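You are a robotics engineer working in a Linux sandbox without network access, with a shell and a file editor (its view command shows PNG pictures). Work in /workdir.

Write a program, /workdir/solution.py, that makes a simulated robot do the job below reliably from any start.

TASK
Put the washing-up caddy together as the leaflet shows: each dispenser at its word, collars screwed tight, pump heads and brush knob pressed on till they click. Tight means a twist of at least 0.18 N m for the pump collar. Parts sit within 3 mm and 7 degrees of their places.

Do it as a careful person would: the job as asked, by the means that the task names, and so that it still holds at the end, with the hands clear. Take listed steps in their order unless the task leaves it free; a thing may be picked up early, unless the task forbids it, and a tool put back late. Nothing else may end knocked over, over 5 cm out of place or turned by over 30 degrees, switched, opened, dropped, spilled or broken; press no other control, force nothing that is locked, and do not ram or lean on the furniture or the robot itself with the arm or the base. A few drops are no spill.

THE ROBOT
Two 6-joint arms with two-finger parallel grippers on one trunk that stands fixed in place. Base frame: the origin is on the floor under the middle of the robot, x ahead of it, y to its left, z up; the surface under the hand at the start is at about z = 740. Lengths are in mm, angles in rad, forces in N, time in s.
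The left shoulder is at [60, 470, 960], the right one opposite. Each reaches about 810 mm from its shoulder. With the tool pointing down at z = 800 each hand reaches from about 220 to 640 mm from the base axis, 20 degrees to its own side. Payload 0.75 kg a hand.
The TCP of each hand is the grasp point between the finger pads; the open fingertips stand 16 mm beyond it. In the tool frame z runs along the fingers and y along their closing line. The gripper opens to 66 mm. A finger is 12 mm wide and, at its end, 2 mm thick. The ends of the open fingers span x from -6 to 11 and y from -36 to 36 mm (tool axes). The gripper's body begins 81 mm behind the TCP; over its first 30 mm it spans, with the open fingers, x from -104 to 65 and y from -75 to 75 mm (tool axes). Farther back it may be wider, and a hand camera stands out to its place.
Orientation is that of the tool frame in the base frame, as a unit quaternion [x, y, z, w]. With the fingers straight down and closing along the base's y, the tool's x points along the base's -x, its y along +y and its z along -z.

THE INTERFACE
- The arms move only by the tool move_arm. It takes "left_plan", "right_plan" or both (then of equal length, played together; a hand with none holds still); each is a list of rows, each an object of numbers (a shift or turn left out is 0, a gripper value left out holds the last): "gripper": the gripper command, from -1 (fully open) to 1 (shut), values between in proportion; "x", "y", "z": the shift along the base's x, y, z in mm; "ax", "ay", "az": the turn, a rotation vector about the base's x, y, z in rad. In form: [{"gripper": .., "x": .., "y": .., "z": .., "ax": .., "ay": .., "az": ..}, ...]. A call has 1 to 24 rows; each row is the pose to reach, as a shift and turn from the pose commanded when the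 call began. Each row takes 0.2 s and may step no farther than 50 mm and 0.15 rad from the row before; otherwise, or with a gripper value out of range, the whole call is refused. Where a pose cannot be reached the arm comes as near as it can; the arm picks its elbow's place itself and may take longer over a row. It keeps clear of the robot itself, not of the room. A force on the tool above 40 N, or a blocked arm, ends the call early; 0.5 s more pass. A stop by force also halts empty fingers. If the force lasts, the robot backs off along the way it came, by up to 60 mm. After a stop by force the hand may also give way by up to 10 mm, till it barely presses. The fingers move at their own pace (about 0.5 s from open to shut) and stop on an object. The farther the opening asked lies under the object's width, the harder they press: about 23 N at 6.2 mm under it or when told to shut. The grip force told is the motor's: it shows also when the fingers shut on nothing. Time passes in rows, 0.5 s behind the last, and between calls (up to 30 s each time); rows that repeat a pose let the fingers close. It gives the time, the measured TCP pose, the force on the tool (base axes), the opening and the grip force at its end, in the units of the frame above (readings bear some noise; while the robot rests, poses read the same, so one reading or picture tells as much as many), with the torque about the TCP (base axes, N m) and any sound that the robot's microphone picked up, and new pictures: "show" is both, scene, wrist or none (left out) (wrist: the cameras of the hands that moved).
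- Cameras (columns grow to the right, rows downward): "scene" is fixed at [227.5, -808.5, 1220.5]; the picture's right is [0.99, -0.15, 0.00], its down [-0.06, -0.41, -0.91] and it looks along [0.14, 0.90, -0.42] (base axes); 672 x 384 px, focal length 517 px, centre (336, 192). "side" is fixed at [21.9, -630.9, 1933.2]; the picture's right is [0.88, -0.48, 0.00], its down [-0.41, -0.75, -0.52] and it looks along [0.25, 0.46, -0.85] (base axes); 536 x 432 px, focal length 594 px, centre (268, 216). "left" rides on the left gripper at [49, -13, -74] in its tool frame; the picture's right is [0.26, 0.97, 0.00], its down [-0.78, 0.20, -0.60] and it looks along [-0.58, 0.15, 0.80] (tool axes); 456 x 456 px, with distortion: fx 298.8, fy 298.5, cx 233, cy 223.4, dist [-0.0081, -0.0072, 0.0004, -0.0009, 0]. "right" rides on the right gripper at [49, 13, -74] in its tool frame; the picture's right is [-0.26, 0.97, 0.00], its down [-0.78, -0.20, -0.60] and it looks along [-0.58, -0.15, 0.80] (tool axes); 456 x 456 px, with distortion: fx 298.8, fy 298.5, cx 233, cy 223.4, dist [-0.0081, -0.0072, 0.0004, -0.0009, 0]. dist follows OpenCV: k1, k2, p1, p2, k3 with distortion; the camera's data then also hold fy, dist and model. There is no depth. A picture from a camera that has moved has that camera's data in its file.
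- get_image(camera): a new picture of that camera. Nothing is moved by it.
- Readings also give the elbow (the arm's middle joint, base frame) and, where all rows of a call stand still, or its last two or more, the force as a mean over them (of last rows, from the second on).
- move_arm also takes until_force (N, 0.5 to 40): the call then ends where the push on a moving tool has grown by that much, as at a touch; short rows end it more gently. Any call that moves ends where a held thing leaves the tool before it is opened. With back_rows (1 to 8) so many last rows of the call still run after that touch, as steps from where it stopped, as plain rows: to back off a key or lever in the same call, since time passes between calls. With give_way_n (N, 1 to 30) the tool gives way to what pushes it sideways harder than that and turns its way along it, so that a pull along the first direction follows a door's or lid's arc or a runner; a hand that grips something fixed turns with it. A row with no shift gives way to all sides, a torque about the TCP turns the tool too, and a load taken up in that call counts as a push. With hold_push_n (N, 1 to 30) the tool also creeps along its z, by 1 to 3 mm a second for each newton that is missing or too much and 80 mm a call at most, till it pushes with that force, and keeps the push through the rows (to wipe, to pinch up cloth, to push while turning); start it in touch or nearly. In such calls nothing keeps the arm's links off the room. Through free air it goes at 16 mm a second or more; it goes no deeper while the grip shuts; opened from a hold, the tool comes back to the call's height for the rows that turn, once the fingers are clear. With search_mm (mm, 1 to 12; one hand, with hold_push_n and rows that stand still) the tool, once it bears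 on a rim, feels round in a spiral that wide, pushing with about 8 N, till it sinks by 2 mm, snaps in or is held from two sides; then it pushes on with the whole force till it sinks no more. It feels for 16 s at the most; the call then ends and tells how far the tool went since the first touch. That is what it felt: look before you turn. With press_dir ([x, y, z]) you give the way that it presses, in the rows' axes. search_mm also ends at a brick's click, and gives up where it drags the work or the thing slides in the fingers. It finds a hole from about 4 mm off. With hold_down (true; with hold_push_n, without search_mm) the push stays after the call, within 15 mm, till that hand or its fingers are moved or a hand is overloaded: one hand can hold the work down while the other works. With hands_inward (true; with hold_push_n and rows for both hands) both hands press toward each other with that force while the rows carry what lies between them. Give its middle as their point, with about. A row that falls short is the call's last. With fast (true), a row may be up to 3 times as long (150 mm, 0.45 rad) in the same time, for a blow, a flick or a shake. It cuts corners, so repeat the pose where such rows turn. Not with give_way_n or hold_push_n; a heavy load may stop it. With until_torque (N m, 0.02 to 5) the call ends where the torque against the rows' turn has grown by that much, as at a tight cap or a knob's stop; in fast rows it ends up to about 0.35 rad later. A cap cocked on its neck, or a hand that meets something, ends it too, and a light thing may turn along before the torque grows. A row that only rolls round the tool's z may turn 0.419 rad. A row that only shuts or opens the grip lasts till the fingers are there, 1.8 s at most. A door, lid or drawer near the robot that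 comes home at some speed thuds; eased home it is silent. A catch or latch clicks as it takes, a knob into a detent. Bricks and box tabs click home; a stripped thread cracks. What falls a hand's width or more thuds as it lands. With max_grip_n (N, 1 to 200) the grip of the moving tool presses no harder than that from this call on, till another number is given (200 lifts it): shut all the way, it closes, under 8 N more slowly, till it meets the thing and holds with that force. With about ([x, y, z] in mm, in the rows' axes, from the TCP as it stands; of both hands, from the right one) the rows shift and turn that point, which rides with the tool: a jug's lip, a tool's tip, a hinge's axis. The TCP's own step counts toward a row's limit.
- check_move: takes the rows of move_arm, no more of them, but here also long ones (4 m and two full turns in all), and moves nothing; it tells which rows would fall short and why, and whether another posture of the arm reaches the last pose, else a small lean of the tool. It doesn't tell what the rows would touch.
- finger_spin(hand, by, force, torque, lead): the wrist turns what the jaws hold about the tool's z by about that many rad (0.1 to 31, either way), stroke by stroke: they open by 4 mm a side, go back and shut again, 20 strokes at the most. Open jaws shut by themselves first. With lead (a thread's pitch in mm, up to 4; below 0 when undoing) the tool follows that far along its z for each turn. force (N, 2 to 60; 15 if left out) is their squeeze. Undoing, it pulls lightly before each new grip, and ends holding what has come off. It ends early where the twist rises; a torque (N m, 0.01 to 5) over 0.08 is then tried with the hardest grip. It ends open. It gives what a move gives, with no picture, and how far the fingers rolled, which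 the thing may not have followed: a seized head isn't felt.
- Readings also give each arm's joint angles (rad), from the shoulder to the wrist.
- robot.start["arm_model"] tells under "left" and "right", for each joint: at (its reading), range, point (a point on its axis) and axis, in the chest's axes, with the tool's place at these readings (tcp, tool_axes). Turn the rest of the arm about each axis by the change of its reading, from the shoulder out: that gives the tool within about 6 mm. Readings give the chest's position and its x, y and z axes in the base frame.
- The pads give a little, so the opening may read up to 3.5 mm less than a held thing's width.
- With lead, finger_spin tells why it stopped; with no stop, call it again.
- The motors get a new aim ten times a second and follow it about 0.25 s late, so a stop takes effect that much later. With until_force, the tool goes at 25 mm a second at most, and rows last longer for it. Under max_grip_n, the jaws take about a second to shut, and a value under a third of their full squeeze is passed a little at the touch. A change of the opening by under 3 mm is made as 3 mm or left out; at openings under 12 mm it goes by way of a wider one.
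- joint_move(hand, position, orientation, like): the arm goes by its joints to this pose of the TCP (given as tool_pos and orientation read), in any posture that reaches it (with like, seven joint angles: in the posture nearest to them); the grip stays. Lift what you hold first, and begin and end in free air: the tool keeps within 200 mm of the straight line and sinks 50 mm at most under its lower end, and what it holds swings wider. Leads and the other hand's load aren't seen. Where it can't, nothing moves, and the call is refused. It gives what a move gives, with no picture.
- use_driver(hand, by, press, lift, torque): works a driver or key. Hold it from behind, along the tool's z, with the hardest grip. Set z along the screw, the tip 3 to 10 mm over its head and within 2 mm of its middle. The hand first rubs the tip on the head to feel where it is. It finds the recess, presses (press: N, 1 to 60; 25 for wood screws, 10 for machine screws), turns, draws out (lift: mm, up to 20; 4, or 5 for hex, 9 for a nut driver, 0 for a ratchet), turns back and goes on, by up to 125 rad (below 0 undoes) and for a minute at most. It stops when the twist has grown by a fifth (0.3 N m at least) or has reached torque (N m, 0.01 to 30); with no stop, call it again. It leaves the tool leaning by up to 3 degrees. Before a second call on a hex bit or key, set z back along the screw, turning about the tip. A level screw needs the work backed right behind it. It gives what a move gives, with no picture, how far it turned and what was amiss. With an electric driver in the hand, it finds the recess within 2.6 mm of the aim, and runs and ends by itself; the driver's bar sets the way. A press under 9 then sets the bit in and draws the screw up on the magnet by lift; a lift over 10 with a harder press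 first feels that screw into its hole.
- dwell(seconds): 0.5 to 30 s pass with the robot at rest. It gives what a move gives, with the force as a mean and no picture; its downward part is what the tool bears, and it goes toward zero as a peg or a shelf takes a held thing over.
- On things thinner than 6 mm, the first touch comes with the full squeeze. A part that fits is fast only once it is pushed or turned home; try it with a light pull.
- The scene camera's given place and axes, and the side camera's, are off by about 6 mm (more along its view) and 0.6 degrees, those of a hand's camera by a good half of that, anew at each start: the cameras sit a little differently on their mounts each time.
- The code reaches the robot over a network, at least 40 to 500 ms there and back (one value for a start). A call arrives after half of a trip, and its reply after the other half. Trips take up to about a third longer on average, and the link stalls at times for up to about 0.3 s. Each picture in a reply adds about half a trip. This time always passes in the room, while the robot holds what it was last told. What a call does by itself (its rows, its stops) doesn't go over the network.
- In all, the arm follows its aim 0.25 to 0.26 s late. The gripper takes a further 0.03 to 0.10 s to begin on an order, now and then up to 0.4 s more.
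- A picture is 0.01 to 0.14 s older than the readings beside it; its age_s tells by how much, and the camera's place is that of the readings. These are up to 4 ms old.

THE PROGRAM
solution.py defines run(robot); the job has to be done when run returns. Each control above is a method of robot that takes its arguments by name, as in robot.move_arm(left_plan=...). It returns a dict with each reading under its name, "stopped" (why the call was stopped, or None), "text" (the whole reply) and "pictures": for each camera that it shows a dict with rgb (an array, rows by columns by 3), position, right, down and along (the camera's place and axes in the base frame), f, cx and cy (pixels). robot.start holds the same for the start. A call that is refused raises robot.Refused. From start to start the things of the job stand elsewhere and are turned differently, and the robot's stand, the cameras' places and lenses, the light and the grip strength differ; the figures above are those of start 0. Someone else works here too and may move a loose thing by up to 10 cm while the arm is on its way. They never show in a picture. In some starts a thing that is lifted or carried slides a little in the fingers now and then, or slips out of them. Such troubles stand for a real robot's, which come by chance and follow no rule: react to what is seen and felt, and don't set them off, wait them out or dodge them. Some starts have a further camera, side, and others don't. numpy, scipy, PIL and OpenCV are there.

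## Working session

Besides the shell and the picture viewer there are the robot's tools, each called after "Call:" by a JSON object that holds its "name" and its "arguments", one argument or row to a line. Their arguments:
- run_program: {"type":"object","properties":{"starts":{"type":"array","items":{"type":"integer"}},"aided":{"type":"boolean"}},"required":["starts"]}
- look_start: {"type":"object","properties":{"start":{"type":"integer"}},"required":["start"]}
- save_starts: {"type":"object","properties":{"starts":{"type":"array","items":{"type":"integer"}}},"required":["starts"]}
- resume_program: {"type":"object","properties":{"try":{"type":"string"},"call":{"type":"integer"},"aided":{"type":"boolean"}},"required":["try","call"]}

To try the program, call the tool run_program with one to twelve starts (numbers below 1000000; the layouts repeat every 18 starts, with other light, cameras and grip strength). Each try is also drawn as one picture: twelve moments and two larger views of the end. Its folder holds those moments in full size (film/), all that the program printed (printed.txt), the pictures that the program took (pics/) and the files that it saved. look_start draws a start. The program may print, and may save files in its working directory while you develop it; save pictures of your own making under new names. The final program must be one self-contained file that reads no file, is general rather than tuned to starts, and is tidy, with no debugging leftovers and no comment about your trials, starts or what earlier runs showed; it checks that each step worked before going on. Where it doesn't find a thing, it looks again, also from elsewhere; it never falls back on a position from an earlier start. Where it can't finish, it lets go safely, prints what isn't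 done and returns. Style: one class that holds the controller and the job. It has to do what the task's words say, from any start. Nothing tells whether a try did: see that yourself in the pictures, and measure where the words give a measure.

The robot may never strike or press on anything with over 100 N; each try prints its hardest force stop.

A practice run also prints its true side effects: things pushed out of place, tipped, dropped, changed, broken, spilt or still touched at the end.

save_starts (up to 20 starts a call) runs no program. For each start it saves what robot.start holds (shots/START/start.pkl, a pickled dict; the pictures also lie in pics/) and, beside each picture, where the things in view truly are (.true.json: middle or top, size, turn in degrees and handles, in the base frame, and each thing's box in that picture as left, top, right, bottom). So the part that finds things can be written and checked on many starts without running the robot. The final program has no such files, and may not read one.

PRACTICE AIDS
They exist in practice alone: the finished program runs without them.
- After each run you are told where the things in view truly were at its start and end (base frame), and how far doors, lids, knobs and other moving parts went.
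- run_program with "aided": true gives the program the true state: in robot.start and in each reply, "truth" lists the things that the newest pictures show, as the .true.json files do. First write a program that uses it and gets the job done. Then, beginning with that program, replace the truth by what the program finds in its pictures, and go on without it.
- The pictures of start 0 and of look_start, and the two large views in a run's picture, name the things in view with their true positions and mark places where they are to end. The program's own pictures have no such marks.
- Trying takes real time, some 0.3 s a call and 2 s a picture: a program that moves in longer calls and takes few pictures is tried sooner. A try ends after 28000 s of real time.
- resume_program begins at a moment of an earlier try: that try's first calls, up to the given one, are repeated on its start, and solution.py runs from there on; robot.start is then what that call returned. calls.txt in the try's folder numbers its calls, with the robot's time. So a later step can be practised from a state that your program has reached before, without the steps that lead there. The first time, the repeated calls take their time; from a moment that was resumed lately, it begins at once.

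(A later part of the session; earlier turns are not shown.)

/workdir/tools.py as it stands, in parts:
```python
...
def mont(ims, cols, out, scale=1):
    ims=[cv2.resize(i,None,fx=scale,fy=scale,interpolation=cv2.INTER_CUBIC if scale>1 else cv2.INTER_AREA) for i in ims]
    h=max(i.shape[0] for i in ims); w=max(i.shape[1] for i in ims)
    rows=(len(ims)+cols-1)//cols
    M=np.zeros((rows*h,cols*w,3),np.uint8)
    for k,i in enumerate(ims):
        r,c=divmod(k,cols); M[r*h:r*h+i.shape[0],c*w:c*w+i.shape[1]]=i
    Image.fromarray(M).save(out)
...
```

Call:
{"name": "run_program", "arguments": {
  "starts": [7,12,17,8],
  "aided": true
}}

```text
start 7: the program ran to its end; ended at 322 s after 191 calls; force stops 0; side effects: none; picture: runs/005_start7/film.png
truly, at the start (base frame, mm): caddy base middle [466.0, 0.0, 760.0], turned -91.0 degrees; dish soap dispenser middle [565.0, 309.0, 794.0], turned 156.0 degrees; soap pump middle [511.0, -200.0, 819.0], turned -93.0 degrees; hand soap dispenser middle [440.0, 242.0, 794.0], turned -108.0 degrees; soap pump middle [570.0, -204.0, 819.0], turned -93.0 degrees; drain grid middle [345.0, 222.0, 768.0], turned 12.0 degrees; pumice block middle [566.0, 123.0, 767.0], turned 179.0 degrees; laundry soap bar middle [419.0, -285.0, 767.0], turned 26.0 degrees; brush dish middle [357.0, -145.0, 752.0], turned -69.0 degrees; brush head middle [338.0, -226.0, 764.0], turned 103.0 degrees; pump collar middle [325.0, 121.0, 748.0], turned -176.0 degrees; pump head middle [362.0, -23.0, 750.0], turned -82.0 degrees; pump collar middle [296.0, -6.0, 748.0], turned -103.0 degrees; pump head middle [352.0, -77.0, 750.0], turned -88.0 degrees; brush knob middle [569.0, -71.0, 756.0], turned 100.0 degrees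; pump block middle [540.0, -202.0, 776.0], turned -93.0 degrees
truly, at the end (base frame, mm): caddy base middle [466.0, 0.0, 760.0], turned -91.0 degrees; dish soap dispenser middle [565.0, 309.0, 794.0], turned 156.0 degrees; soap pump middle [511.0, -200.0, 819.0], turned -93.0 degrees; hand soap dispenser middle [440.0, 242.0, 794.0], turned -108.0 degrees; soap pump middle [570.0, -204.0, 819.0], turned -93.0 degrees; drain grid middle [345.0, 222.0, 768.0], turned 12.0 degrees; pumice block middle [566.0, 123.0, 767.0], turned 179.0 degrees; laundry soap bar middle [419.0, -285.0, 767.0], turned 26.0 degrees; brush dish middle [357.0, -145.0, 752.0], turned -69.0 degrees; brush head middle [338.0, -226.0, 764.0], turned 103.0 degrees; pump collar middle [325.0, 121.0, 748.0], turned -176.0 degrees; pump head middle [362.0, -23.0, 750.0], turned -82.0 degrees; pump collar middle [296.0, -6.0, 748.0], turned -103.0 degrees; pump head middle [352.0, -77.0, 750.0], turned -88.0 degrees; brush knob middle [569.0, -71.0, 756.0], turned 100.0 degrees; link tube middle [409.0, 472.0, 771.0], turned -90.0 degrees
.02  2.03  1.51 -0.19  0.07  0.  ] perr [-1.8 -3.  -7.8] w 66.0 0.1  
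           r 295.1 dq [  3.  21. -26.  -1.  11.   7.] tau [-0.57  1.36  3.61  0.01  2.07 -0.  ] perr [ 0.3 -4.3  2.5] w 66.0 0.2  
pump collar r 296.5 dq [  0.  23. -20.   3.   9.   0.] tau [ 0.2  -1.98 -1.6   0.05 -0.31  0.04] perr [ 0.5 -1.8  6.6] w 66.0 0.0  
           r 298.0 dq [  0. -14. -19.   5.  13.   3.] tau [ 0.14  1.99  0.83  0.07 -0.39  0.01] perr [  0.4  -3.2 -12.8] w 66.0 0.0  
           r 300.4 dq [  8.  -0.  -3. -15. -30.   3.] tau [ 0.5   1.    3.19 -0.24  2.34 -0.04] perr [-3.9 -4.7 -1.7] w 66.0 0.0  
caddy base r 301.6 dq [  8.   1.  18. -22. -36.  20.] tau [-0.03 -1.99 -1.67  0.12 -0.41 -0.06] perr [0.2 0.1 5.9] w 66.0 0.1  
           r 302.8 dq [  8. -30.   6. -24. -24.  10.] tau [ 0.02  2.61  1.33 -0.15 -0.12  0.01] perr [ -2.8  -2.8 -15.2] w 66.0 0.1  
unreachable right [np.float64(425.3844798836684), np.float64(2.560932117497071), 930]
caddy base r 305.8 dq [  5.  30. -60.  -1.  35.   1.] tau [-0.41  1.96  4.21  0.05  3.5   0.01] perr [-0.3 -4.4 -0.9] w 66.0 0.0  
unreachable right [np.float64(425.38447988366846), np.float64(2.560932117497049), 930]
           r 307.8 dq [  8. -39.  19. -17. -18.   3.] tau [-0.38  3.17  1.44 -0.16 -0.4   0.03] perr [ -0.   -2.1 -15.8] w 66.0 0.1  
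caddy base r 308.8 dq [  8. -11.  20. -17. -16.   6.] tau [-0.13 -1.24 -1.88 -0.02 -1.16  0.01] perr [ 1.5 -0.4 -0.5] w 66.0 0.1  
           r 309.9 dq [  7. -26. -11. -17.   3.   6.] tau [-0.32  2.02  0.73 -0.14 -0.47 -0.01] perr [ -1.6  -2.3 -18. ] w 66.0 0.1  
           r 311.6 dq [  6. -25.  20. -15. -34.  14.] tau [-0.42  0.5  -2.34  0.03 -1.66 -0.06] perr [-1.1  0.1 -5.6] w 66.0 0.1  
caddy base r 312.9 dq [  6.  16.   5. -19. -39.  19.] tau [ 0.07 -1.47 -1.46  0.16 -0.29 -0.02] perr [-3.  -0.2  8. ] w 66.0 0.0  
           r 314.1 dq [ 12. -26.   6. -24. -28.  26.] tau [ 0.05  2.37  1.57 -0.12 -0.01  0.05] perr [ -2.6  -2.5 -10.3] w 66.0 0.0  
           r 317.1 dq [ -1.  17. -26.  -1.  13.   2.] tau [-0.45  1.11  3.3  -0.02  2.25  0.04] perr [-3.1 -1.8  0.6] w 66.0 0.0  
caddy base r 318.3 dq [ -1.  14. -17.  -3.  12.   1.] tau [-0.01 -1.59 -1.25  0.01 -0.25  0.04] perr [-1.6  0.3  3.6] w 66.0 0.0  
           r 319.8 dq [ -1. -18. -23.   2.  17.  -6.] tau [ 0.2   2.2   1.17  0.1  -0.17  0.  ] perr [ -2.2  -1.  -16.8] w 66.0 0.2  
           r 322.4 dq [-1.  2. 12. -9. -6. -3.] tau [ 0.   -0.31 -2.43 -0.03 -1.53 -0.01] perr [0.9 2.4 3.8] w 66.0 0.0  
218.93948030471802 192

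start 12: the program ran to its end; ended at 339 s after 179 calls; force stops 0; side effects: none; picture: runs/005_start12/film.png
truly, at the start (base frame, mm): caddy base middle [489.0, -7.0, 760.0], turned 90.0 degrees; dish soap dispenser middle [489.0, 304.0, 794.0], turned -121.0 degrees; soap pump middle [557.0, -217.0, 819.0], turned -75.0 degrees; hand soap dispenser middle [613.0, 159.0, 794.0], turned -90.0 degrees; soap pump middle [615.0, -202.0, 819.0], turned -75.0 degrees; drain grid middle [604.0, 258.0, 768.0], turned -132.0 degrees; pumice block middle [431.0, 183.0, 767.0], turned 129.0 degrees; laundry soap bar middle [430.0, -226.0, 767.0], turned -65.0 degrees; brush dish middle [369.0, -297.0, 752.0], turned -179.0 degrees; brush head middle [327.0, -164.0, 764.0], turned -177.0 degrees; pump collar middle [336.0, 109.0, 748.0], turned -57.0 degrees; pump head middle [304.0, -20.0, 750.0], turned 112.0 degrees; pump collar middle [385.0, 45.0, 748.0], turned 20.0 degrees; pump head middle [310.0, -103.0, 750.0], turned 99.0 degrees; brush knob middle [619.0, -3.0, 756.0], turned 73.0 degrees; pump block middle [586.0, -210.0, 776.0], turned -75.0 degrees
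truly, at the end (base frame, mm): caddy base middle [489.0, -7.0, 760.0], turned 90.0 degrees; dish soap dispenser middle [489.0, 304.0, 794.0], turned -121.0 degrees; soap pump middle [557.0, -217.0, 819.0], turned -75.0 degrees; hand soap dispenser middle [613.0, 159.0, 794.0], turned -90.0 degrees; soap pump middle [615.0, -202.0, 819.0], turned -75.0 degrees; drain grid middle [604.0, 258.0, 768.0], turned -132.0 degrees; pumice block middle [431.0, 183.0, 767.0], turned 129.0 degrees; laundry soap bar middle [430.0, -226.0, 767.0], turned -65.0 degrees; brush dish middle [369.0, -297.0, 752.0], turned -179.0 degrees; brush head middle [327.0, -164.0, 764.0], turned -177.0 degrees; pump collar middle [336.0, 109.0, 748.0], turned -57.0 degrees; pump head middle [304.0, -20.0, 750.0], turned 112.0 degrees; pump collar middle [385.0, 45.0, 748.0], turned 20.0 degrees; pump head middle [310.0, -103.0, 750.0], turned 99.0 degrees; brush knob middle [619.0, -3.0, 756.0], turned 73.0 degrees; filter spout middle [546.0, 476.0, 812.0], turned -90.0 degrees
0.06 -0.26 -0.06] perr [-0.4  1.8  6.2] w 66.0 0.1  
           r 306.9 dq [ 11. -19.   2. -30. -24.  25.] tau [-0.03  1.87  1.28 -0.11 -0.03  0.06] perr [-3.  -1.8 -6.7] w 66.0 0.0  
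           r 309.8 dq [ -1.  10. -16.  -0.  11.   3.] tau [0.01 0.75 2.52 0.2  1.5  0.02] perr [-1.5 -1.   0.3] w 66.0 0.0  
pump head  r 311.4 dq [-3. 13.  3.  2. -1.  4.] tau [ 0.25 -1.14 -0.91  0.13 -0.15  0.03] perr [0.6 2.5 7. ] w 66.0 0.0  
           r 313.0 dq [ -1. -20. -14.   6.  13.   1.] tau [ 0.08  2.2   1.14  0.01 -0.24 -0.01] perr [  0.4  -1.8 -13.3] w 66.0 0.1  
unreachable right [np.float64(500.40792985036626), np.float64(-88.22966248411575), 930]
caddy base r 315.3 dq [ 11.   5. -13. -12.   0.   8.] tau [-0.12  2.09  4.01 -0.14  3.24 -0.  ] perr [ 1.  -4.8 -0.4] w 66.0 0.1  
unreachable right [np.float64(500.40792985036626), np.float64(-88.22966248411575), 930]
           r 317.4 dq [ 10. -26.  25. -16. -38.  15.] tau [-0.62  0.41 -2.19 -0.08 -1.58 -0.06] perr [ 1.1 -0.7 -4.9] w 66.0 0.1  
caddy base r 318.8 dq [ 10.   5.  13. -25. -34.  26.] tau [ 0.3  -1.44 -1.5   0.16 -0.32 -0.09] perr [-0.3  0.1  5.8] w 66.0 0.1  
           r 320.2 dq [ 10. -19.  -3. -30. -22.  23.] tau [-0.01  1.88  0.97 -0.04 -0.19  0.06] perr [ -4.5  -1.9 -10.2] w 66.0 0.0  
           r 323.3 dq [ -0.  10. -20.  -2.  11.   0.] tau [0.1  1.34 3.17 0.23 2.2  0.01] perr [-1.8 -0.9 -0.9] w 66.0 0.1  
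caddy base r 324.6 dq [-0. 13. -8. -1.  1. -1.] tau [ 0.57 -1.13 -0.89  0.24 -0.17  0.04] perr [-0.6  0.2  4.7] w 66.0 0.1  
           r 326.1 dq [ -0. -16. -20.   5.  11.  -2.] tau [ 0.24  2.58  1.22  0.08 -0.27  0.  ] perr [ -2.1  -2.9 -15.5] w 66.0 0.0  
           r 329.2 dq [  5. -36.  22. -19. -30.   6.] tau [-0.2  -0.14 -3.31  0.13 -2.64 -0.06] perr [ -1.5  -0.3 -13.7] w 66.0 0.0  
caddy base r 330.6 dq [  7.  -2.  27. -22. -44.  20.] tau [ 0.01 -1.79 -1.28 -0.02 -0.29 -0.09] perr [0.6 1.  6.6] w 66.0 0.1  
           r 332.0 dq [  9. -39.   8. -30. -21.  22.] tau [-0.15  2.42  1.27 -0.17 -0.07  0.  ] perr [ -2.8  -1.4 -18.8] w 66.0 0.1  
unreachable right [np.float64(448.49829906525656), np.float64(-3.0262021914595287), 930]
caddy base r 334.9 dq [ -2.  32. -71.   0.  39.  -2.] tau [-0.11  1.63  3.4   0.15  3.24  0.02] perr [-3.1 -1.7 -2.4] w 66.0 0.0  
unreachable right [np.float64(448.4982990652565), np.float64(-3.0262021914595136), 950]
           r 338.6 dq [ 6. -2. 14. -9. -3.  6.] tau [-0.09 -0.15 -2.02 -0.17 -1.47 -0.04] perr [2.7 1.1 3.4] w 66.0 0.1  
223.7012233734131 180

start 17: the program ran to its end; ended at 310 s after 181 calls; force stops 0; side effects: none; picture: runs/005_start17/film.png
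truly, at the start (base frame, mm): caddy base middle [461.0, 96.0, 760.0], turned -91.0 degrees; dish soap dispenser middle [553.0, 394.0, 794.0], turned 115.0 degrees; soap pump middle [528.0, -126.0, 819.0], turned -113.0 degrees; hand soap dispenser middle [577.0, 275.0, 794.0], turned 89.0 degrees; soap pump middle [583.0, -149.0, 819.0], turned -113.0 degrees; drain grid middle [390.0, 394.0, 768.0], turned -69.0 degrees; pumice block middle [577.0, 144.0, 767.0], turned -46.0 degrees; laundry soap bar middle [286.0, -205.0, 767.0], turned 4.0 degrees; brush dish middle [325.0, -77.0, 752.0], turned 49.0 degrees; brush head middle [432.0, -122.0, 764.0], turned 54.0 degrees; pump collar middle [493.0, 293.0, 748.0], turned 89.0 degrees; pump head middle [323.0, 74.0, 750.0], turned -33.0 degrees; pump collar middle [317.0, 187.0, 748.0], turned -174.0 degrees; pump head middle [334.0, -1.0, 750.0], turned -122.0 degrees; brush knob middle [600.0, 74.0, 756.0], turned -149.0 degrees; link tube middle [409.0, 572.0, 771.0], turned -90.0 degrees
truly, at the end (base frame, mm): caddy base middle [461.0, 96.0, 760.0], turned -91.0 degrees; dish soap dispenser middle [553.0, 394.0, 794.0], turned 115.0 degrees; soap pump middle [528.0, -126.0, 819.0], turned -113.0 degrees; hand soap dispenser middle [577.0, 275.0, 794.0], turned 89.0 degrees; soap pump middle [583.0, -149.0, 819.0], turned -113.0 degrees; drain grid middle [390.0, 394.0, 768.0], turned -69.0 degrees; pumice block middle [577.0, 144.0, 767.0], turned -46.0 degrees; laundry soap bar middle [286.0, -205.0, 767.0], turned 4.0 degrees; brush dish middle [325.0, -77.0, 752.0], turned 49.0 degrees; brush head middle [432.0, -122.0, 764.0], turned 54.0 degrees; pump collar middle [493.0, 293.0, 748.0], turned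 89.0 degrees; pump head middle [323.0, 74.0, 750.0], turned -33.0 degrees; pump collar middle [317.0, 187.0, 748.0], turned -174.0 degrees; pump head middle [334.0, -1.0, 750.0], turned -122.0 degrees; brush knob middle [600.0, 74.0, 756.0], turned -149.0 degrees; plate hoop middle [480.0, -545.0, 793.0], turned -90.0 degrees
 21.] tau [-0.41  2.    1.42 -0.28 -0.09  0.06] perr [-4.  -1.4 -5.6] w 65.9 0.0  
           r 281.2 dq [  1.  18. -15.  -4.   4.   4.] tau [0.14 0.61 2.63 0.27 1.45 0.05] perr [-2.  -2.5  3.4] w 65.9 0.0  
brush dish r 282.6 dq [  1.  24. -18.  -3.   4.  -0.] tau [-0.37 -1.61 -1.01 -0.06  0.04  0.08] perr [-0.8 -2.1  6.6] w 65.9 0.1  
           r 284.0 dq [ -1.  -9. -19.   3.  11.  -4.] tau [-0.02  1.89  0.94 -0.04 -0.31 -0.03] perr [-1.5 -3.5 -9.7] w 65.9 0.1  
           r 286.2 dq [  5.   5.  -5. -19.  -7.   3.] tau [ 0.19  2.01  3.79 -0.05  2.85  0.02] perr [-1.5 -1.6  1.1] w 65.9 0.1  
pump head  r 287.4 dq [  7.   4.   9. -19. -15.   9.] tau [ 0.02 -1.37 -0.63 -0.06  0.18  0.01] perr [ 0.1 -0.2  4.6] w 65.9 0.1  
           r 288.6 dq [  5. -34.   7. -19.  -9.   5.] tau [ 0.1   2.24  0.85 -0.03 -0.49 -0.05] perr [ -1.5  -1.  -16.5] w 65.9 0.0  
           r 290.4 dq [  6. -26.  21. -15. -42.  10.] tau [-0.29  0.26 -2.42  0.02 -1.63 -0.07] perr [-2.  -1.  -6.4] w 65.9 0.1  
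pump head  r 291.9 dq [ 10.   6.  14. -19. -39.  19.] tau [ 0.09 -1.3  -0.85  0.06 -0.02 -0.05] perr [-0.4 -0.4  5.3] w 65.9 0.1  
           r 293.3 dq [  8. -26.   9. -32. -29.  25.] tau [ 0.01  1.79  0.55 -0.02 -0.45  0.02] perr [-4.  -1.1 -8.8] w 65.9 0.1  
           r 296.1 dq [  5.  18. -25. -10.  14.  12.] tau [0.28 1.1  3.05 0.3  1.88 0.01] perr [-0.8 -3.   1.3] w 65.9 0.1  
pump head  r 297.3 dq [  3.  23. -22.  -4.  10.   8.] tau [-0.1  -1.94 -1.26 -0.02 -0.1   0.02] perr [-0.4 -2.4  6. ] w 65.9 0.1  
           r 298.5 dq [  1.  -8. -28.   0.  17.   0.] tau [-0.2   1.65  0.29 -0.12 -0.66 -0.01] perr [ -1.3  -3.9 -13.3] w 65.9 0.1  
           r 301.2 dq [  8. -28.  22. -15. -42.   8.] tau [-0.49 -0.05 -3.01  0.06 -2.07 -0.04] perr [-1.3 -2.  -8.5] w 65.9 0.1  
caddy base r 302.4 dq [  9.   5.  14. -25. -41.  21.] tau [-0.28 -1.35 -0.93 -0.05 -0.1  -0.03] perr [-2.  -0.9  5.6] w 65.9 0.1  
           r 303.6 dq [  8. -30.  13. -25. -36.  20.] tau [ 0.25  2.2   0.85  0.05 -0.37  0.04] perr [ -3.3  -1.6 -12. ] w 65.9 0.1  
unreachable right [np.float64(418.7812388047495), np.float64(7.99242331617806), 930]
caddy base r 306.5 dq [ -0.  32. -59.  -6.  36.   3.] tau [-0.6   1.85  3.53 -0.    2.81 -0.03] perr [-2.7 -2.2  1. ] w 65.9 0.0  
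unreachable right [np.float64(418.78123880474953), np.float64(7.9924233161781135), 950]
           r 310.0 dq [  8. -10.  28. -12. -19.  13.] tau [-0.19  0.11 -1.67 -0.19 -1.43 -0.  ] perr [3.2 1.3 5.2] w 65.9 0.0  
210.23166370391846 182

start 8: the program ran to its end; ended at 316 s after 188 calls; force stops 0; side effects: none; picture: runs/005_start8/film.png
truly, at the start (base frame, mm): caddy base middle [484.0, 16.0, 760.0], turned -88.0 degrees; dish soap dispenser middle [370.0, 258.0, 794.0], turned -60.0 degrees; soap pump middle [441.0, -242.0, 819.0], turned -76.0 degrees; hand soap dispenser middle [463.0, 219.0, 794.0], turned 4.0 degrees; soap pump middle [499.0, -227.0, 819.0], turned -76.0 degrees; drain grid middle [604.0, 331.0, 768.0], turned 171.0 degrees; pumice block middle [570.0, 242.0, 767.0], turned 128.0 degrees; laundry soap bar middle [605.0, 68.0, 767.0], turned 113.0 degrees; brush dish middle [374.0, -337.0, 752.0], turned 156.0 degrees; brush head middle [331.0, -190.0, 764.0], turned 121.0 degrees; pump collar middle [336.0, 104.0, 748.0], turned 140.0 degrees; pump head middle [392.0, -87.0, 750.0], turned 23.0 degrees; pump collar middle [365.0, 46.0, 748.0], turned -91.0 degrees; pump head middle [454.0, -159.0, 750.0], turned -76.0 degrees; brush knob middle [601.0, -86.0, 756.0], turned 145.0 degrees; pump block middle [470.0, -234.0, 776.0], turned -76.0 degrees
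truly, at the end (base frame, mm): caddy base middle [484.0, 16.0, 760.0], turned -88.0 degrees; dish soap dispenser middle [370.0, 258.0, 794.0], turned -60.0 degrees; soap pump middle [441.0, -242.0, 819.0], turned -76.0 degrees; hand soap dispenser middle [463.0, 219.0, 794.0], turned 4.0 degrees; soap pump middle [499.0, -227.0, 819.0], turned -76.0 degrees; drain grid middle [604.0, 331.0, 768.0], turned 171.0 degrees; pumice block middle [570.0, 242.0, 767.0], turned 128.0 degrees; laundry soap bar middle [605.0, 68.0, 767.0], turned 113.0 degrees; brush dish middle [374.0, -337.0, 752.0], turned 156.0 degrees; brush head middle [331.0, -190.0, 764.0], turned 121.0 degrees; pump collar middle [390.0, 155.0, 748.0], turned 134.0 degrees; pump head middle [392.0, -87.0, 750.0], turned 23.0 degrees; pump collar middle [365.0, 46.0, 748.0], turned -91.0 degrees; pump head middle [454.0, -159.0, 750.0], turned -76.0 degrees; brush knob middle [601.0, -86.0, 756.0], turned 145.0 degrees; link tube middle [409.0, 471.0, 771.0], turned -90.0 degrees
  20.] tau [ 0.43  1.61  0.92  0.04 -0.16  0.02] perr [-5.1 -1.1 -1.9] w 65.5 0.0  
           r 290.2 dq [  1.  20. -25.  -3.  14.   6.] tau [0.31 0.61 2.45 0.29 1.42 0.  ] perr [-2.5 -2.7  3. ] w 65.5 0.0  
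pump head  r 291.4 dq [ 0. 21. -4.  1. -5. -0.] tau [-0.1  -1.08 -0.84 -0.03 -0.08  0.01] perr [ 0.6 -0.3  9. ] w 65.5 0.0  
           r 292.8 dq [ -2.  -8. -21.   7.  12.  -6.] tau [ 0.2   1.74  0.81  0.03 -0.31 -0.04] perr [-1.8 -3.7 -9.6] w 65.5 0.1  
           r 295.4 dq [ 11. -16.   6. -14. -33.  12.] tau [-0.78  0.1  -2.68 -0.07 -1.75 -0.04] perr [-3.3 -3.1 -5.8] w 65.5 0.0  
brush knob r 296.2 dq [ 11. -13.   9. -16. -35.  15.] tau [-0.78  0.16 -2.12 -0.11 -1.38 -0.07] perr [-2.8 -2.7 -3.7] w 65.5 0.1  
           r 297.1 dq [ 11. -16.   3. -20. -26.  18.] tau [-0.25  0.9  -0.74 -0.06 -1.06 -0.01] perr [-3.1 -2.7 -6.6] w 65.5 0.1  
           r 298.9 dq [ -3.  -2.   9. -27. -27.   3.] tau [ 0.81  0.77  2.86  0.02  2.11 -0.01] perr [-7.4  3.4  1.4] w 65.5 0.0  
caddy base r 300.1 dq [  6.  -1.  19. -26. -39.  18.] tau [-0.2  -1.42 -1.01 -0.05 -0.17 -0.04] perr [-2.1  1.   5.1] w 65.5 0.1  
           r 301.4 dq [  8. -41.  25. -29. -32.  13.] tau [-0.23  2.51  0.71 -0.1  -0.62  0.04] perr [ -2.5   0.3 -16. ] w 65.5 0.2  
unreachable right [np.float64(498.2627382077601), np.float64(-64.81469715549392), 930]
caddy base r 303.4 dq [  6.   4.  -2. -17. -10.   8.] tau [-0.04  1.47  2.89  0.06  2.96 -0.  ] perr [-1.  -1.5  1.6] w 65.5 0.0  
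unreachable right [np.float64(498.26273820776015), np.float64(-64.81469715549395), 930]
           r 305.6 dq [ 18. -25.  22. -21. -41.  25.] tau [-0.34  0.07 -2.31  0.1  -1.38 -0.07] perr [ 1.1 -2.6 -3.1] w 65.5 0.1  
caddy base r 306.5 dq [ 18. -15.  17. -24. -42.  25.] tau [-0.08 -0.07 -2.07  0.13 -1.08 -0.07] perr [-0.5 -3.  -1.2] w 65.5 0.0  
           r 307.3 dq [ 18. -18.   8. -28. -34.  26.] tau [-0.4   0.8  -0.51 -0.03 -0.89  0.01] perr [-1.8 -3.2 -4.3] w 65.5 0.1  
           r 310.4 dq [ -3.  18. -31.  -4.  15.   2.] tau [-0.48  1.34  3.24 -0.02  2.44  0.01] perr [-3.4 -0.9  1.2] w 65.5 0.0  
caddy base r 311.6 dq [ -3.  24. -20.  -1.   4.   1.] tau [-0.08 -0.68 -0.41  0.02  0.05  0.02] perr [-2.  -0.8  7.7] w 65.5 0.0  
           r 313.1 dq [ -3.  -9. -21.   4.   4.  -6.] tau [ 0.05  1.92  0.37 -0.03 -0.8   0.  ] perr [ -2.4  -2.  -11.1] w 65.5 0.2  
           r 315.7 dq [ -3.  -5.  14.  -7. -12.  -1.] tau [ 0.35  0.09 -1.64  0.18 -0.92  0.01] perr [0.5 2.2 2.6] w 65.5 0.0  
215.13567733764648 189
```

```bash
cd /workdir; cat >> tools.py <<'E'
def load(run):
    return pickle.load(open(f'runs/{run}/log.pkl','rb'))
def pics(run,tag=None):
    out=[]
    for i,r in enumerate(load(run)):
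        for c,p in (r.get('pictures') or {}).items():
            if c in('left','right') and (tag is None or r['tag'].startswith(tag)): out.append((i,c,p,r))
    return out
E
python3 -c "
from tools import *
P=pics('005_start7')
print([(k,p[3]['tag']) for k,p in enumerate(P)])
print(P[20][3]['truth'])
mont([p[2]['rgb'] for p in P[2:7]+P[8:13]+P[14:24]],5,'v/a.png',0.85)
"
```

```text
[(0, 'start'), (1, 'start'), (2, 'fing-1'), (3, 'fing-0.5'), (4, 'fing0'), (5, 'fing0.5'), (6, 'fing1'), (7, 'fing-1'), (8, 'fing-1'), (9, 'fing-0.5'), (10, 'fing0'), (11, 'fing0.5'), (12, 'fing1'), (13, 'fing-1'), (14, 'survey'), (15, 'survey'), (16, 'survey'), (17, 'survey'), (18, 'survey'), (19, 'survey'), (20, 'survey'), (21, 'survey'), (22, 'survey'), (23, 'survey'), (24, 'survey'), (25, 'dish soap dispenser'), (26, 'dish soap dispenser'), (27, 'dish soap dispenser'), (28, 'hand soap dispenser'), (29, 'hand soap dispenser'), (30, 'hand soap dispenser'), (31, 'drain grid'), (32, 'drain grid'), (33, 'drain grid'), (34, 'pumice block'), (35, 'pumice block'), (36, 'pump collar'), (37, 'pump collar'), (38, 'pump collar'), (39, 'caddy base'), (40, 'caddy base'), (41, 'caddy base'), (42, 'caddy base'), (43, 'caddy base'), (44, 'survey'), (45, 'survey'), (46, 'survey'), (47, 'survey'), (48, 'survey'), (49, 'survey'), (50, 'survey'), (51, 'survey'), (52, 'survey'), (53, 'survey'), (54, 'survey'), (55, 'laundry soap bar'), (56, 'laundry soap bar'), (57, 'laundry soap bar'), (58, 'brush head'), (59, 'brush head'), (60, 'brush head'), (61, 'soap pump'), (62, 'soap pump'), (63, 'pump block'), (64, 'pump block'), (65, 'pump block'), (66, 'soap pump'), (67, 'soap pump'), (68, 'soap pump'), (69, 'brush dish'), (70, 'brush dish'), (71, 'brush dish'), (72, 'pump head'), (73, 'pump head'), (74, 'pump head'),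 (75, 'brush knob'), (76, 'pump head'), (77, 'pump head'), (78, 'pump head'), (79, 'pump collar'), (80, 'pump collar'), (81, 'pump collar'), (82, 'caddy base'), (83, 'caddy base'), (84, 'caddy base'), (85, 'caddy base'), (86, 'caddy base')]
[{'name': 'caddy base', 'centre': [466.0, 0.0, 760.0], 'size': [280.0, 92.0, 40.0], 'yaw': -91.0, 'tilt': 0, 'foot_top_z': [740.0, 780.0]}, {'name': 'dish soap dispenser', 'centre': [565.0, 309.0, 794.0], 'size': [50.0, 50.0, 108.0], 'yaw': 156.0, 'tilt': 0, 'foot_top_z': [740.0, 848.0]}, {'name': 'soap pump', 'centre': [511.0, -200.0, 819.0], 'size': [23.0, 23.0, 135.0], 'yaw': -93.0, 'tilt': 0, 'foot_top_z': [751.0, 886.0]}, {'name': 'hand soap dispenser', 'centre': [440.0, 242.0, 794.0], 'size': [50.0, 50.0, 108.0], 'yaw': -108.0, 'tilt': 0, 'foot_top_z': [740.0, 848.0]}, {'name': 'soap pump', 'centre': [570.0, -204.0, 819.0], 'size': [23.0, 23.0, 135.0], 'yaw': -93.0, 'tilt': 0, 'foot_top_z': [751.0, 886.0]}, {'name': 'drain grid', 'centre': [345.0, 222.0, 768.0], 'size': [66.0, 74.0, 56.0], 'yaw': 12.0, 'tilt': 0, 'foot_top_z': [740.0, 796.0]}, {'name': 'pumice block', 'centre': [566.0, 123.0, 767.0], 'size': [25.0, 70.0, 54.0], 'yaw': 179.0, 'tilt': 0, 'foot_top_z': [740.0, 794.0]}, {'name': 'laundry soap bar', 'centre': [419.0, -285.0, 767.0], 'size': [25.0, 70.0, 54.0], 'yaw': 26.0, 'tilt': 0, 'foot_top_z': [740.0, 794.0]}, {'name': 'brush dish', 'centre': [357.0, -145.0, 752.0], 'size': [56.0, 56.0, 24.0], 'yaw': -69.0, 'tilt': 0, 'foot_top_z': [740.0, 764.0]}, {'name': 'brush head', 'centre': [338.0, -226.0, 764.0], 'size': [44.0, 44.0, 48.0], 'yaw': 103.0, 'tilt': 0, 'foot_top_z': [740.0, 788.0]}, {'name': 'pump collar', 'centre': [325.0, 121.0, 748.0], 'size': [32.0, 32.0, 17.0], 'yaw': -176.0, 'tilt': 0, 'foot_top_z': [740.0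, 757.0]}, {'name': 'pump head', 'centre': [362.0, -23.0, 750.0], 'size': [21.0, 45.0, 20.0], 'yaw': -82.0, 'tilt': 0, 'foot_top_z': [740.0, 760.0]}, {'name': 'pump collar', 'centre': [296.0, -6.0, 748.0], 'size': [32.0, 32.0, 17.0], 'yaw': -103.0, 'tilt': 0, 'foot_top_z': [740.0, 757.0]}, {'name': 'pump head', 'centre': [352.0, -77.0, 750.0], 'size': [21.0, 45.0, 20.0], 'yaw': -88.0, 'tilt': 0, 'foot_top_z': [740.0, 760.0]}, {'name': 'brush knob', 'centre': [569.0, -71.0, 756.0], 'size': [32.0, 32.0, 32.0], 'yaw': 100.0, 'tilt': 0, 'foot_top_z': [740.0, 772.0]}, {'name': 'link tube', 'centre': [409.0, 472.0, 771.0], 'size': [43.0, 14.0, 46.0], 'yaw': -90.0, 'tilt': 0, 'foot_top_z': [748.0, 794.0]}]
```

View /workdir/v/a.png

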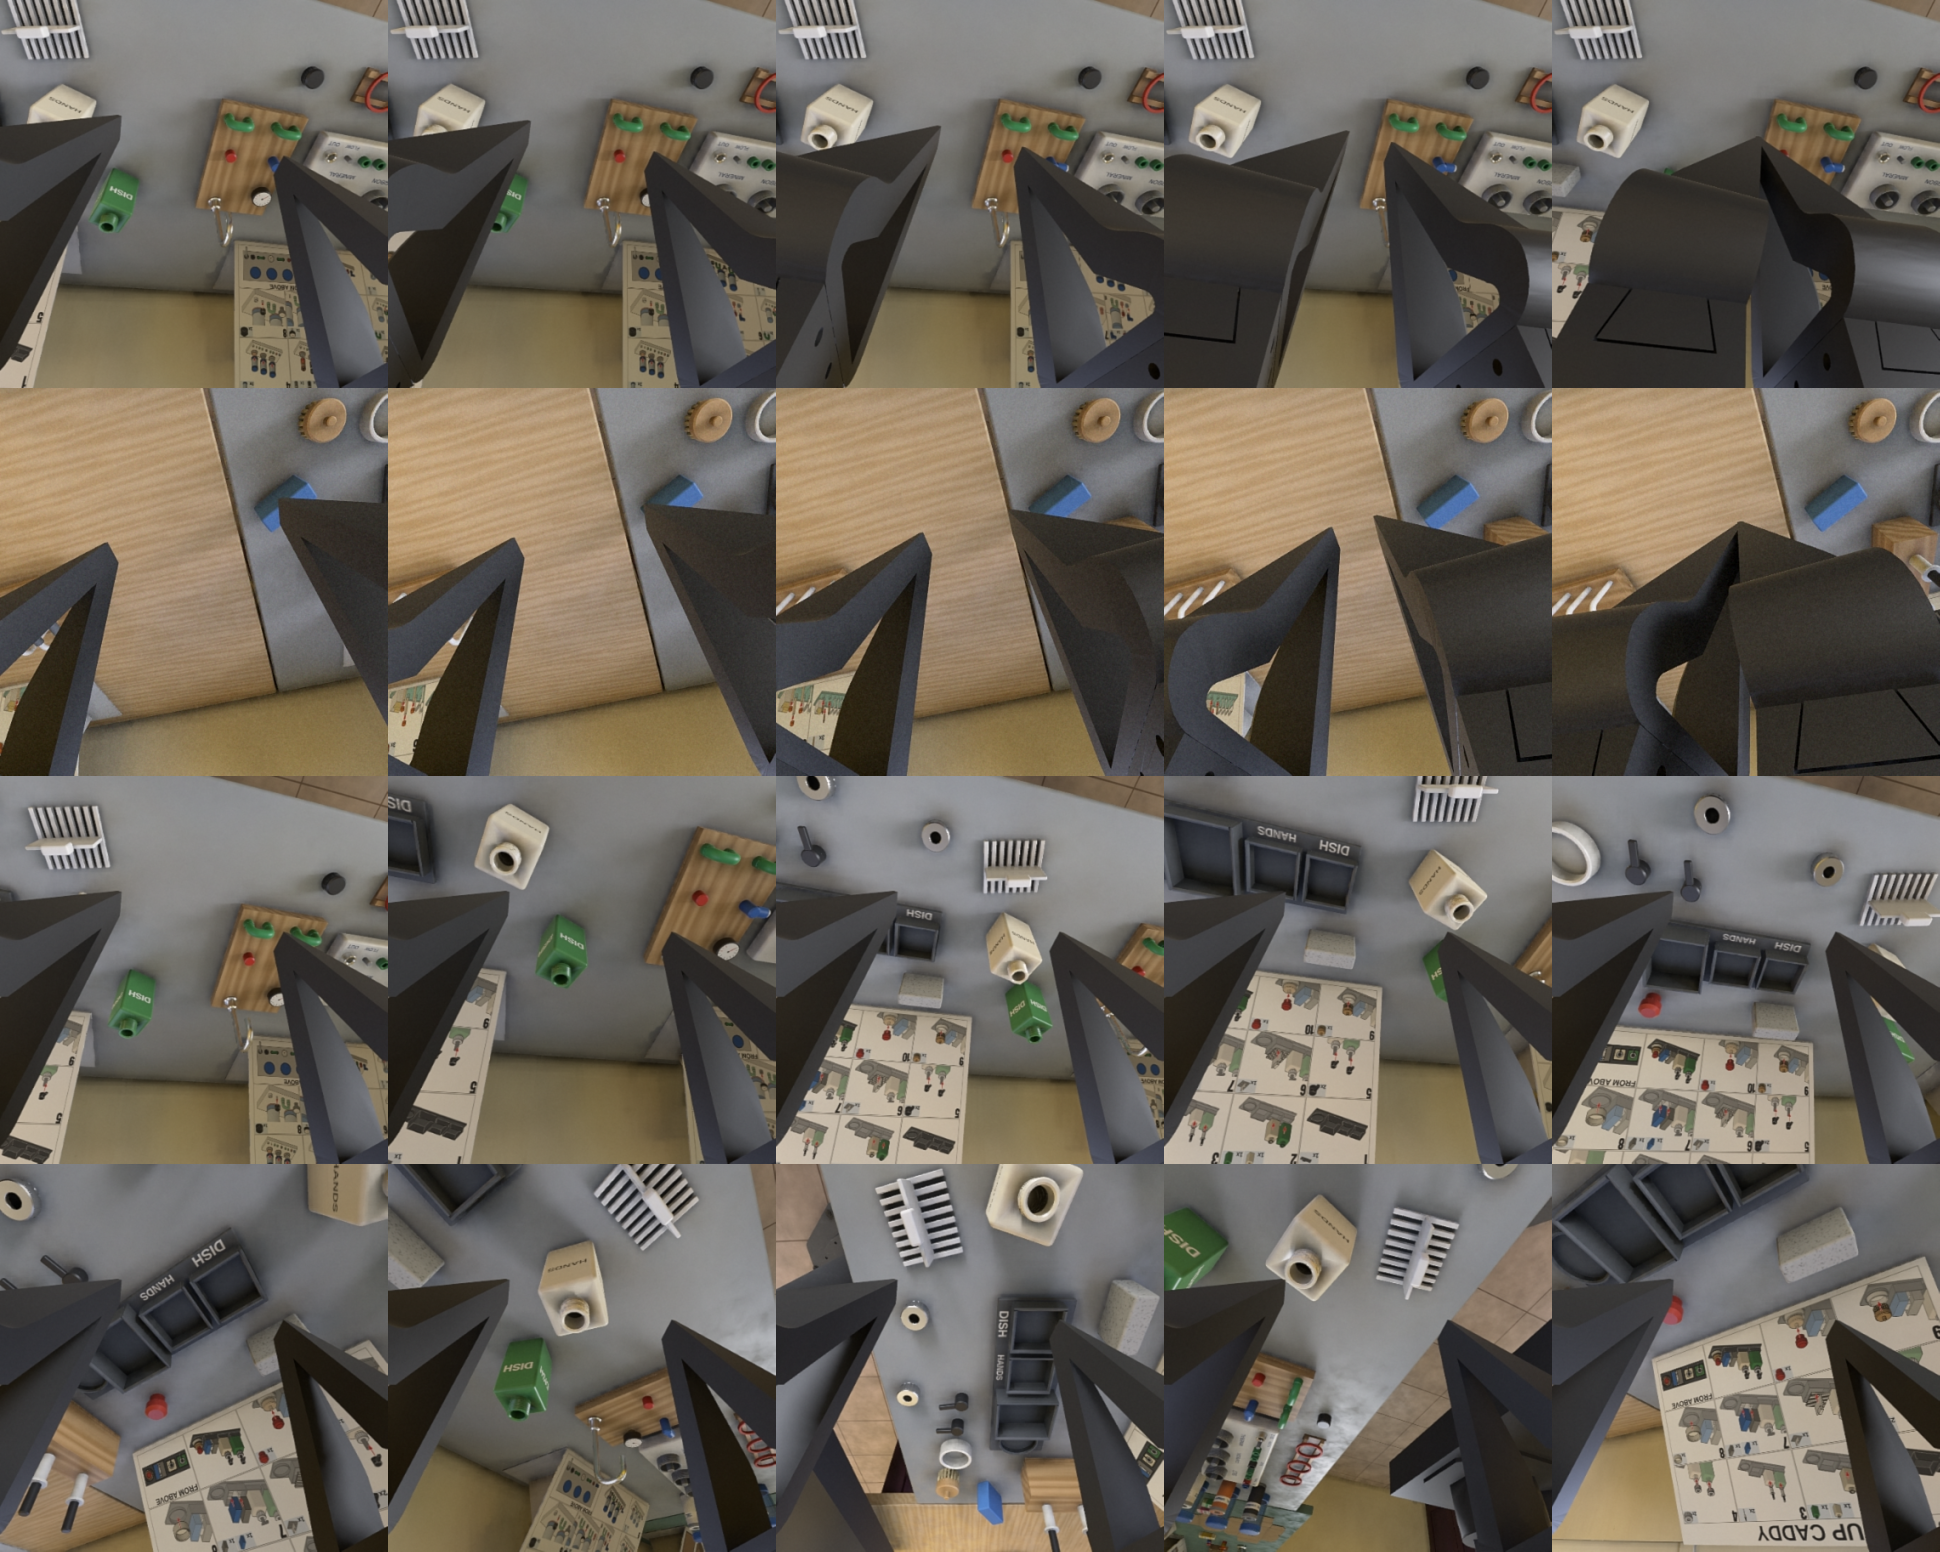

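```bash
cd /workdir; python3 -c "
from tools import *
P=pics('005_start7')
def crop(k,s=110):
    i,c,p,r=P[k]
    best=None
    for t in r['truth']:
        if t['name']==r['tag']:
            d=np.array(t['centre'])+([0,0,30] if t['name']=='soap pump' else 0)-p['position']; z=d@p['along']; u=d@p['right']/z*p['f']+p['cx']; v=d@p['down']/z*p['f']+p['cy']
            e=np.hypot(u-228,v-170)
            if z>0 and (best is None or e<best[0]): best=(e,u,v)
    u,v=int(np.clip(best[1],s,456-s)),int(np.clip(best[2],s,456-s))
    return cv2.resize(p['rgb'][v-s:v+s,u-s:u+s][::-1,::-1],(480,480),interpolation=cv2.INTER_CUBIC)
mont([crop(k) for k in (26,29,28,31,32,33,66,67)]+[crop(k,70) for k in (37,80,59,70,73,77,75,35)],4,'v/a.png')
mont([P[k][2]['rgb'][::-1,::-1] for k in (40,43,83,85)],2,'v/b.png',2)
"
```

```text
(no output)
```

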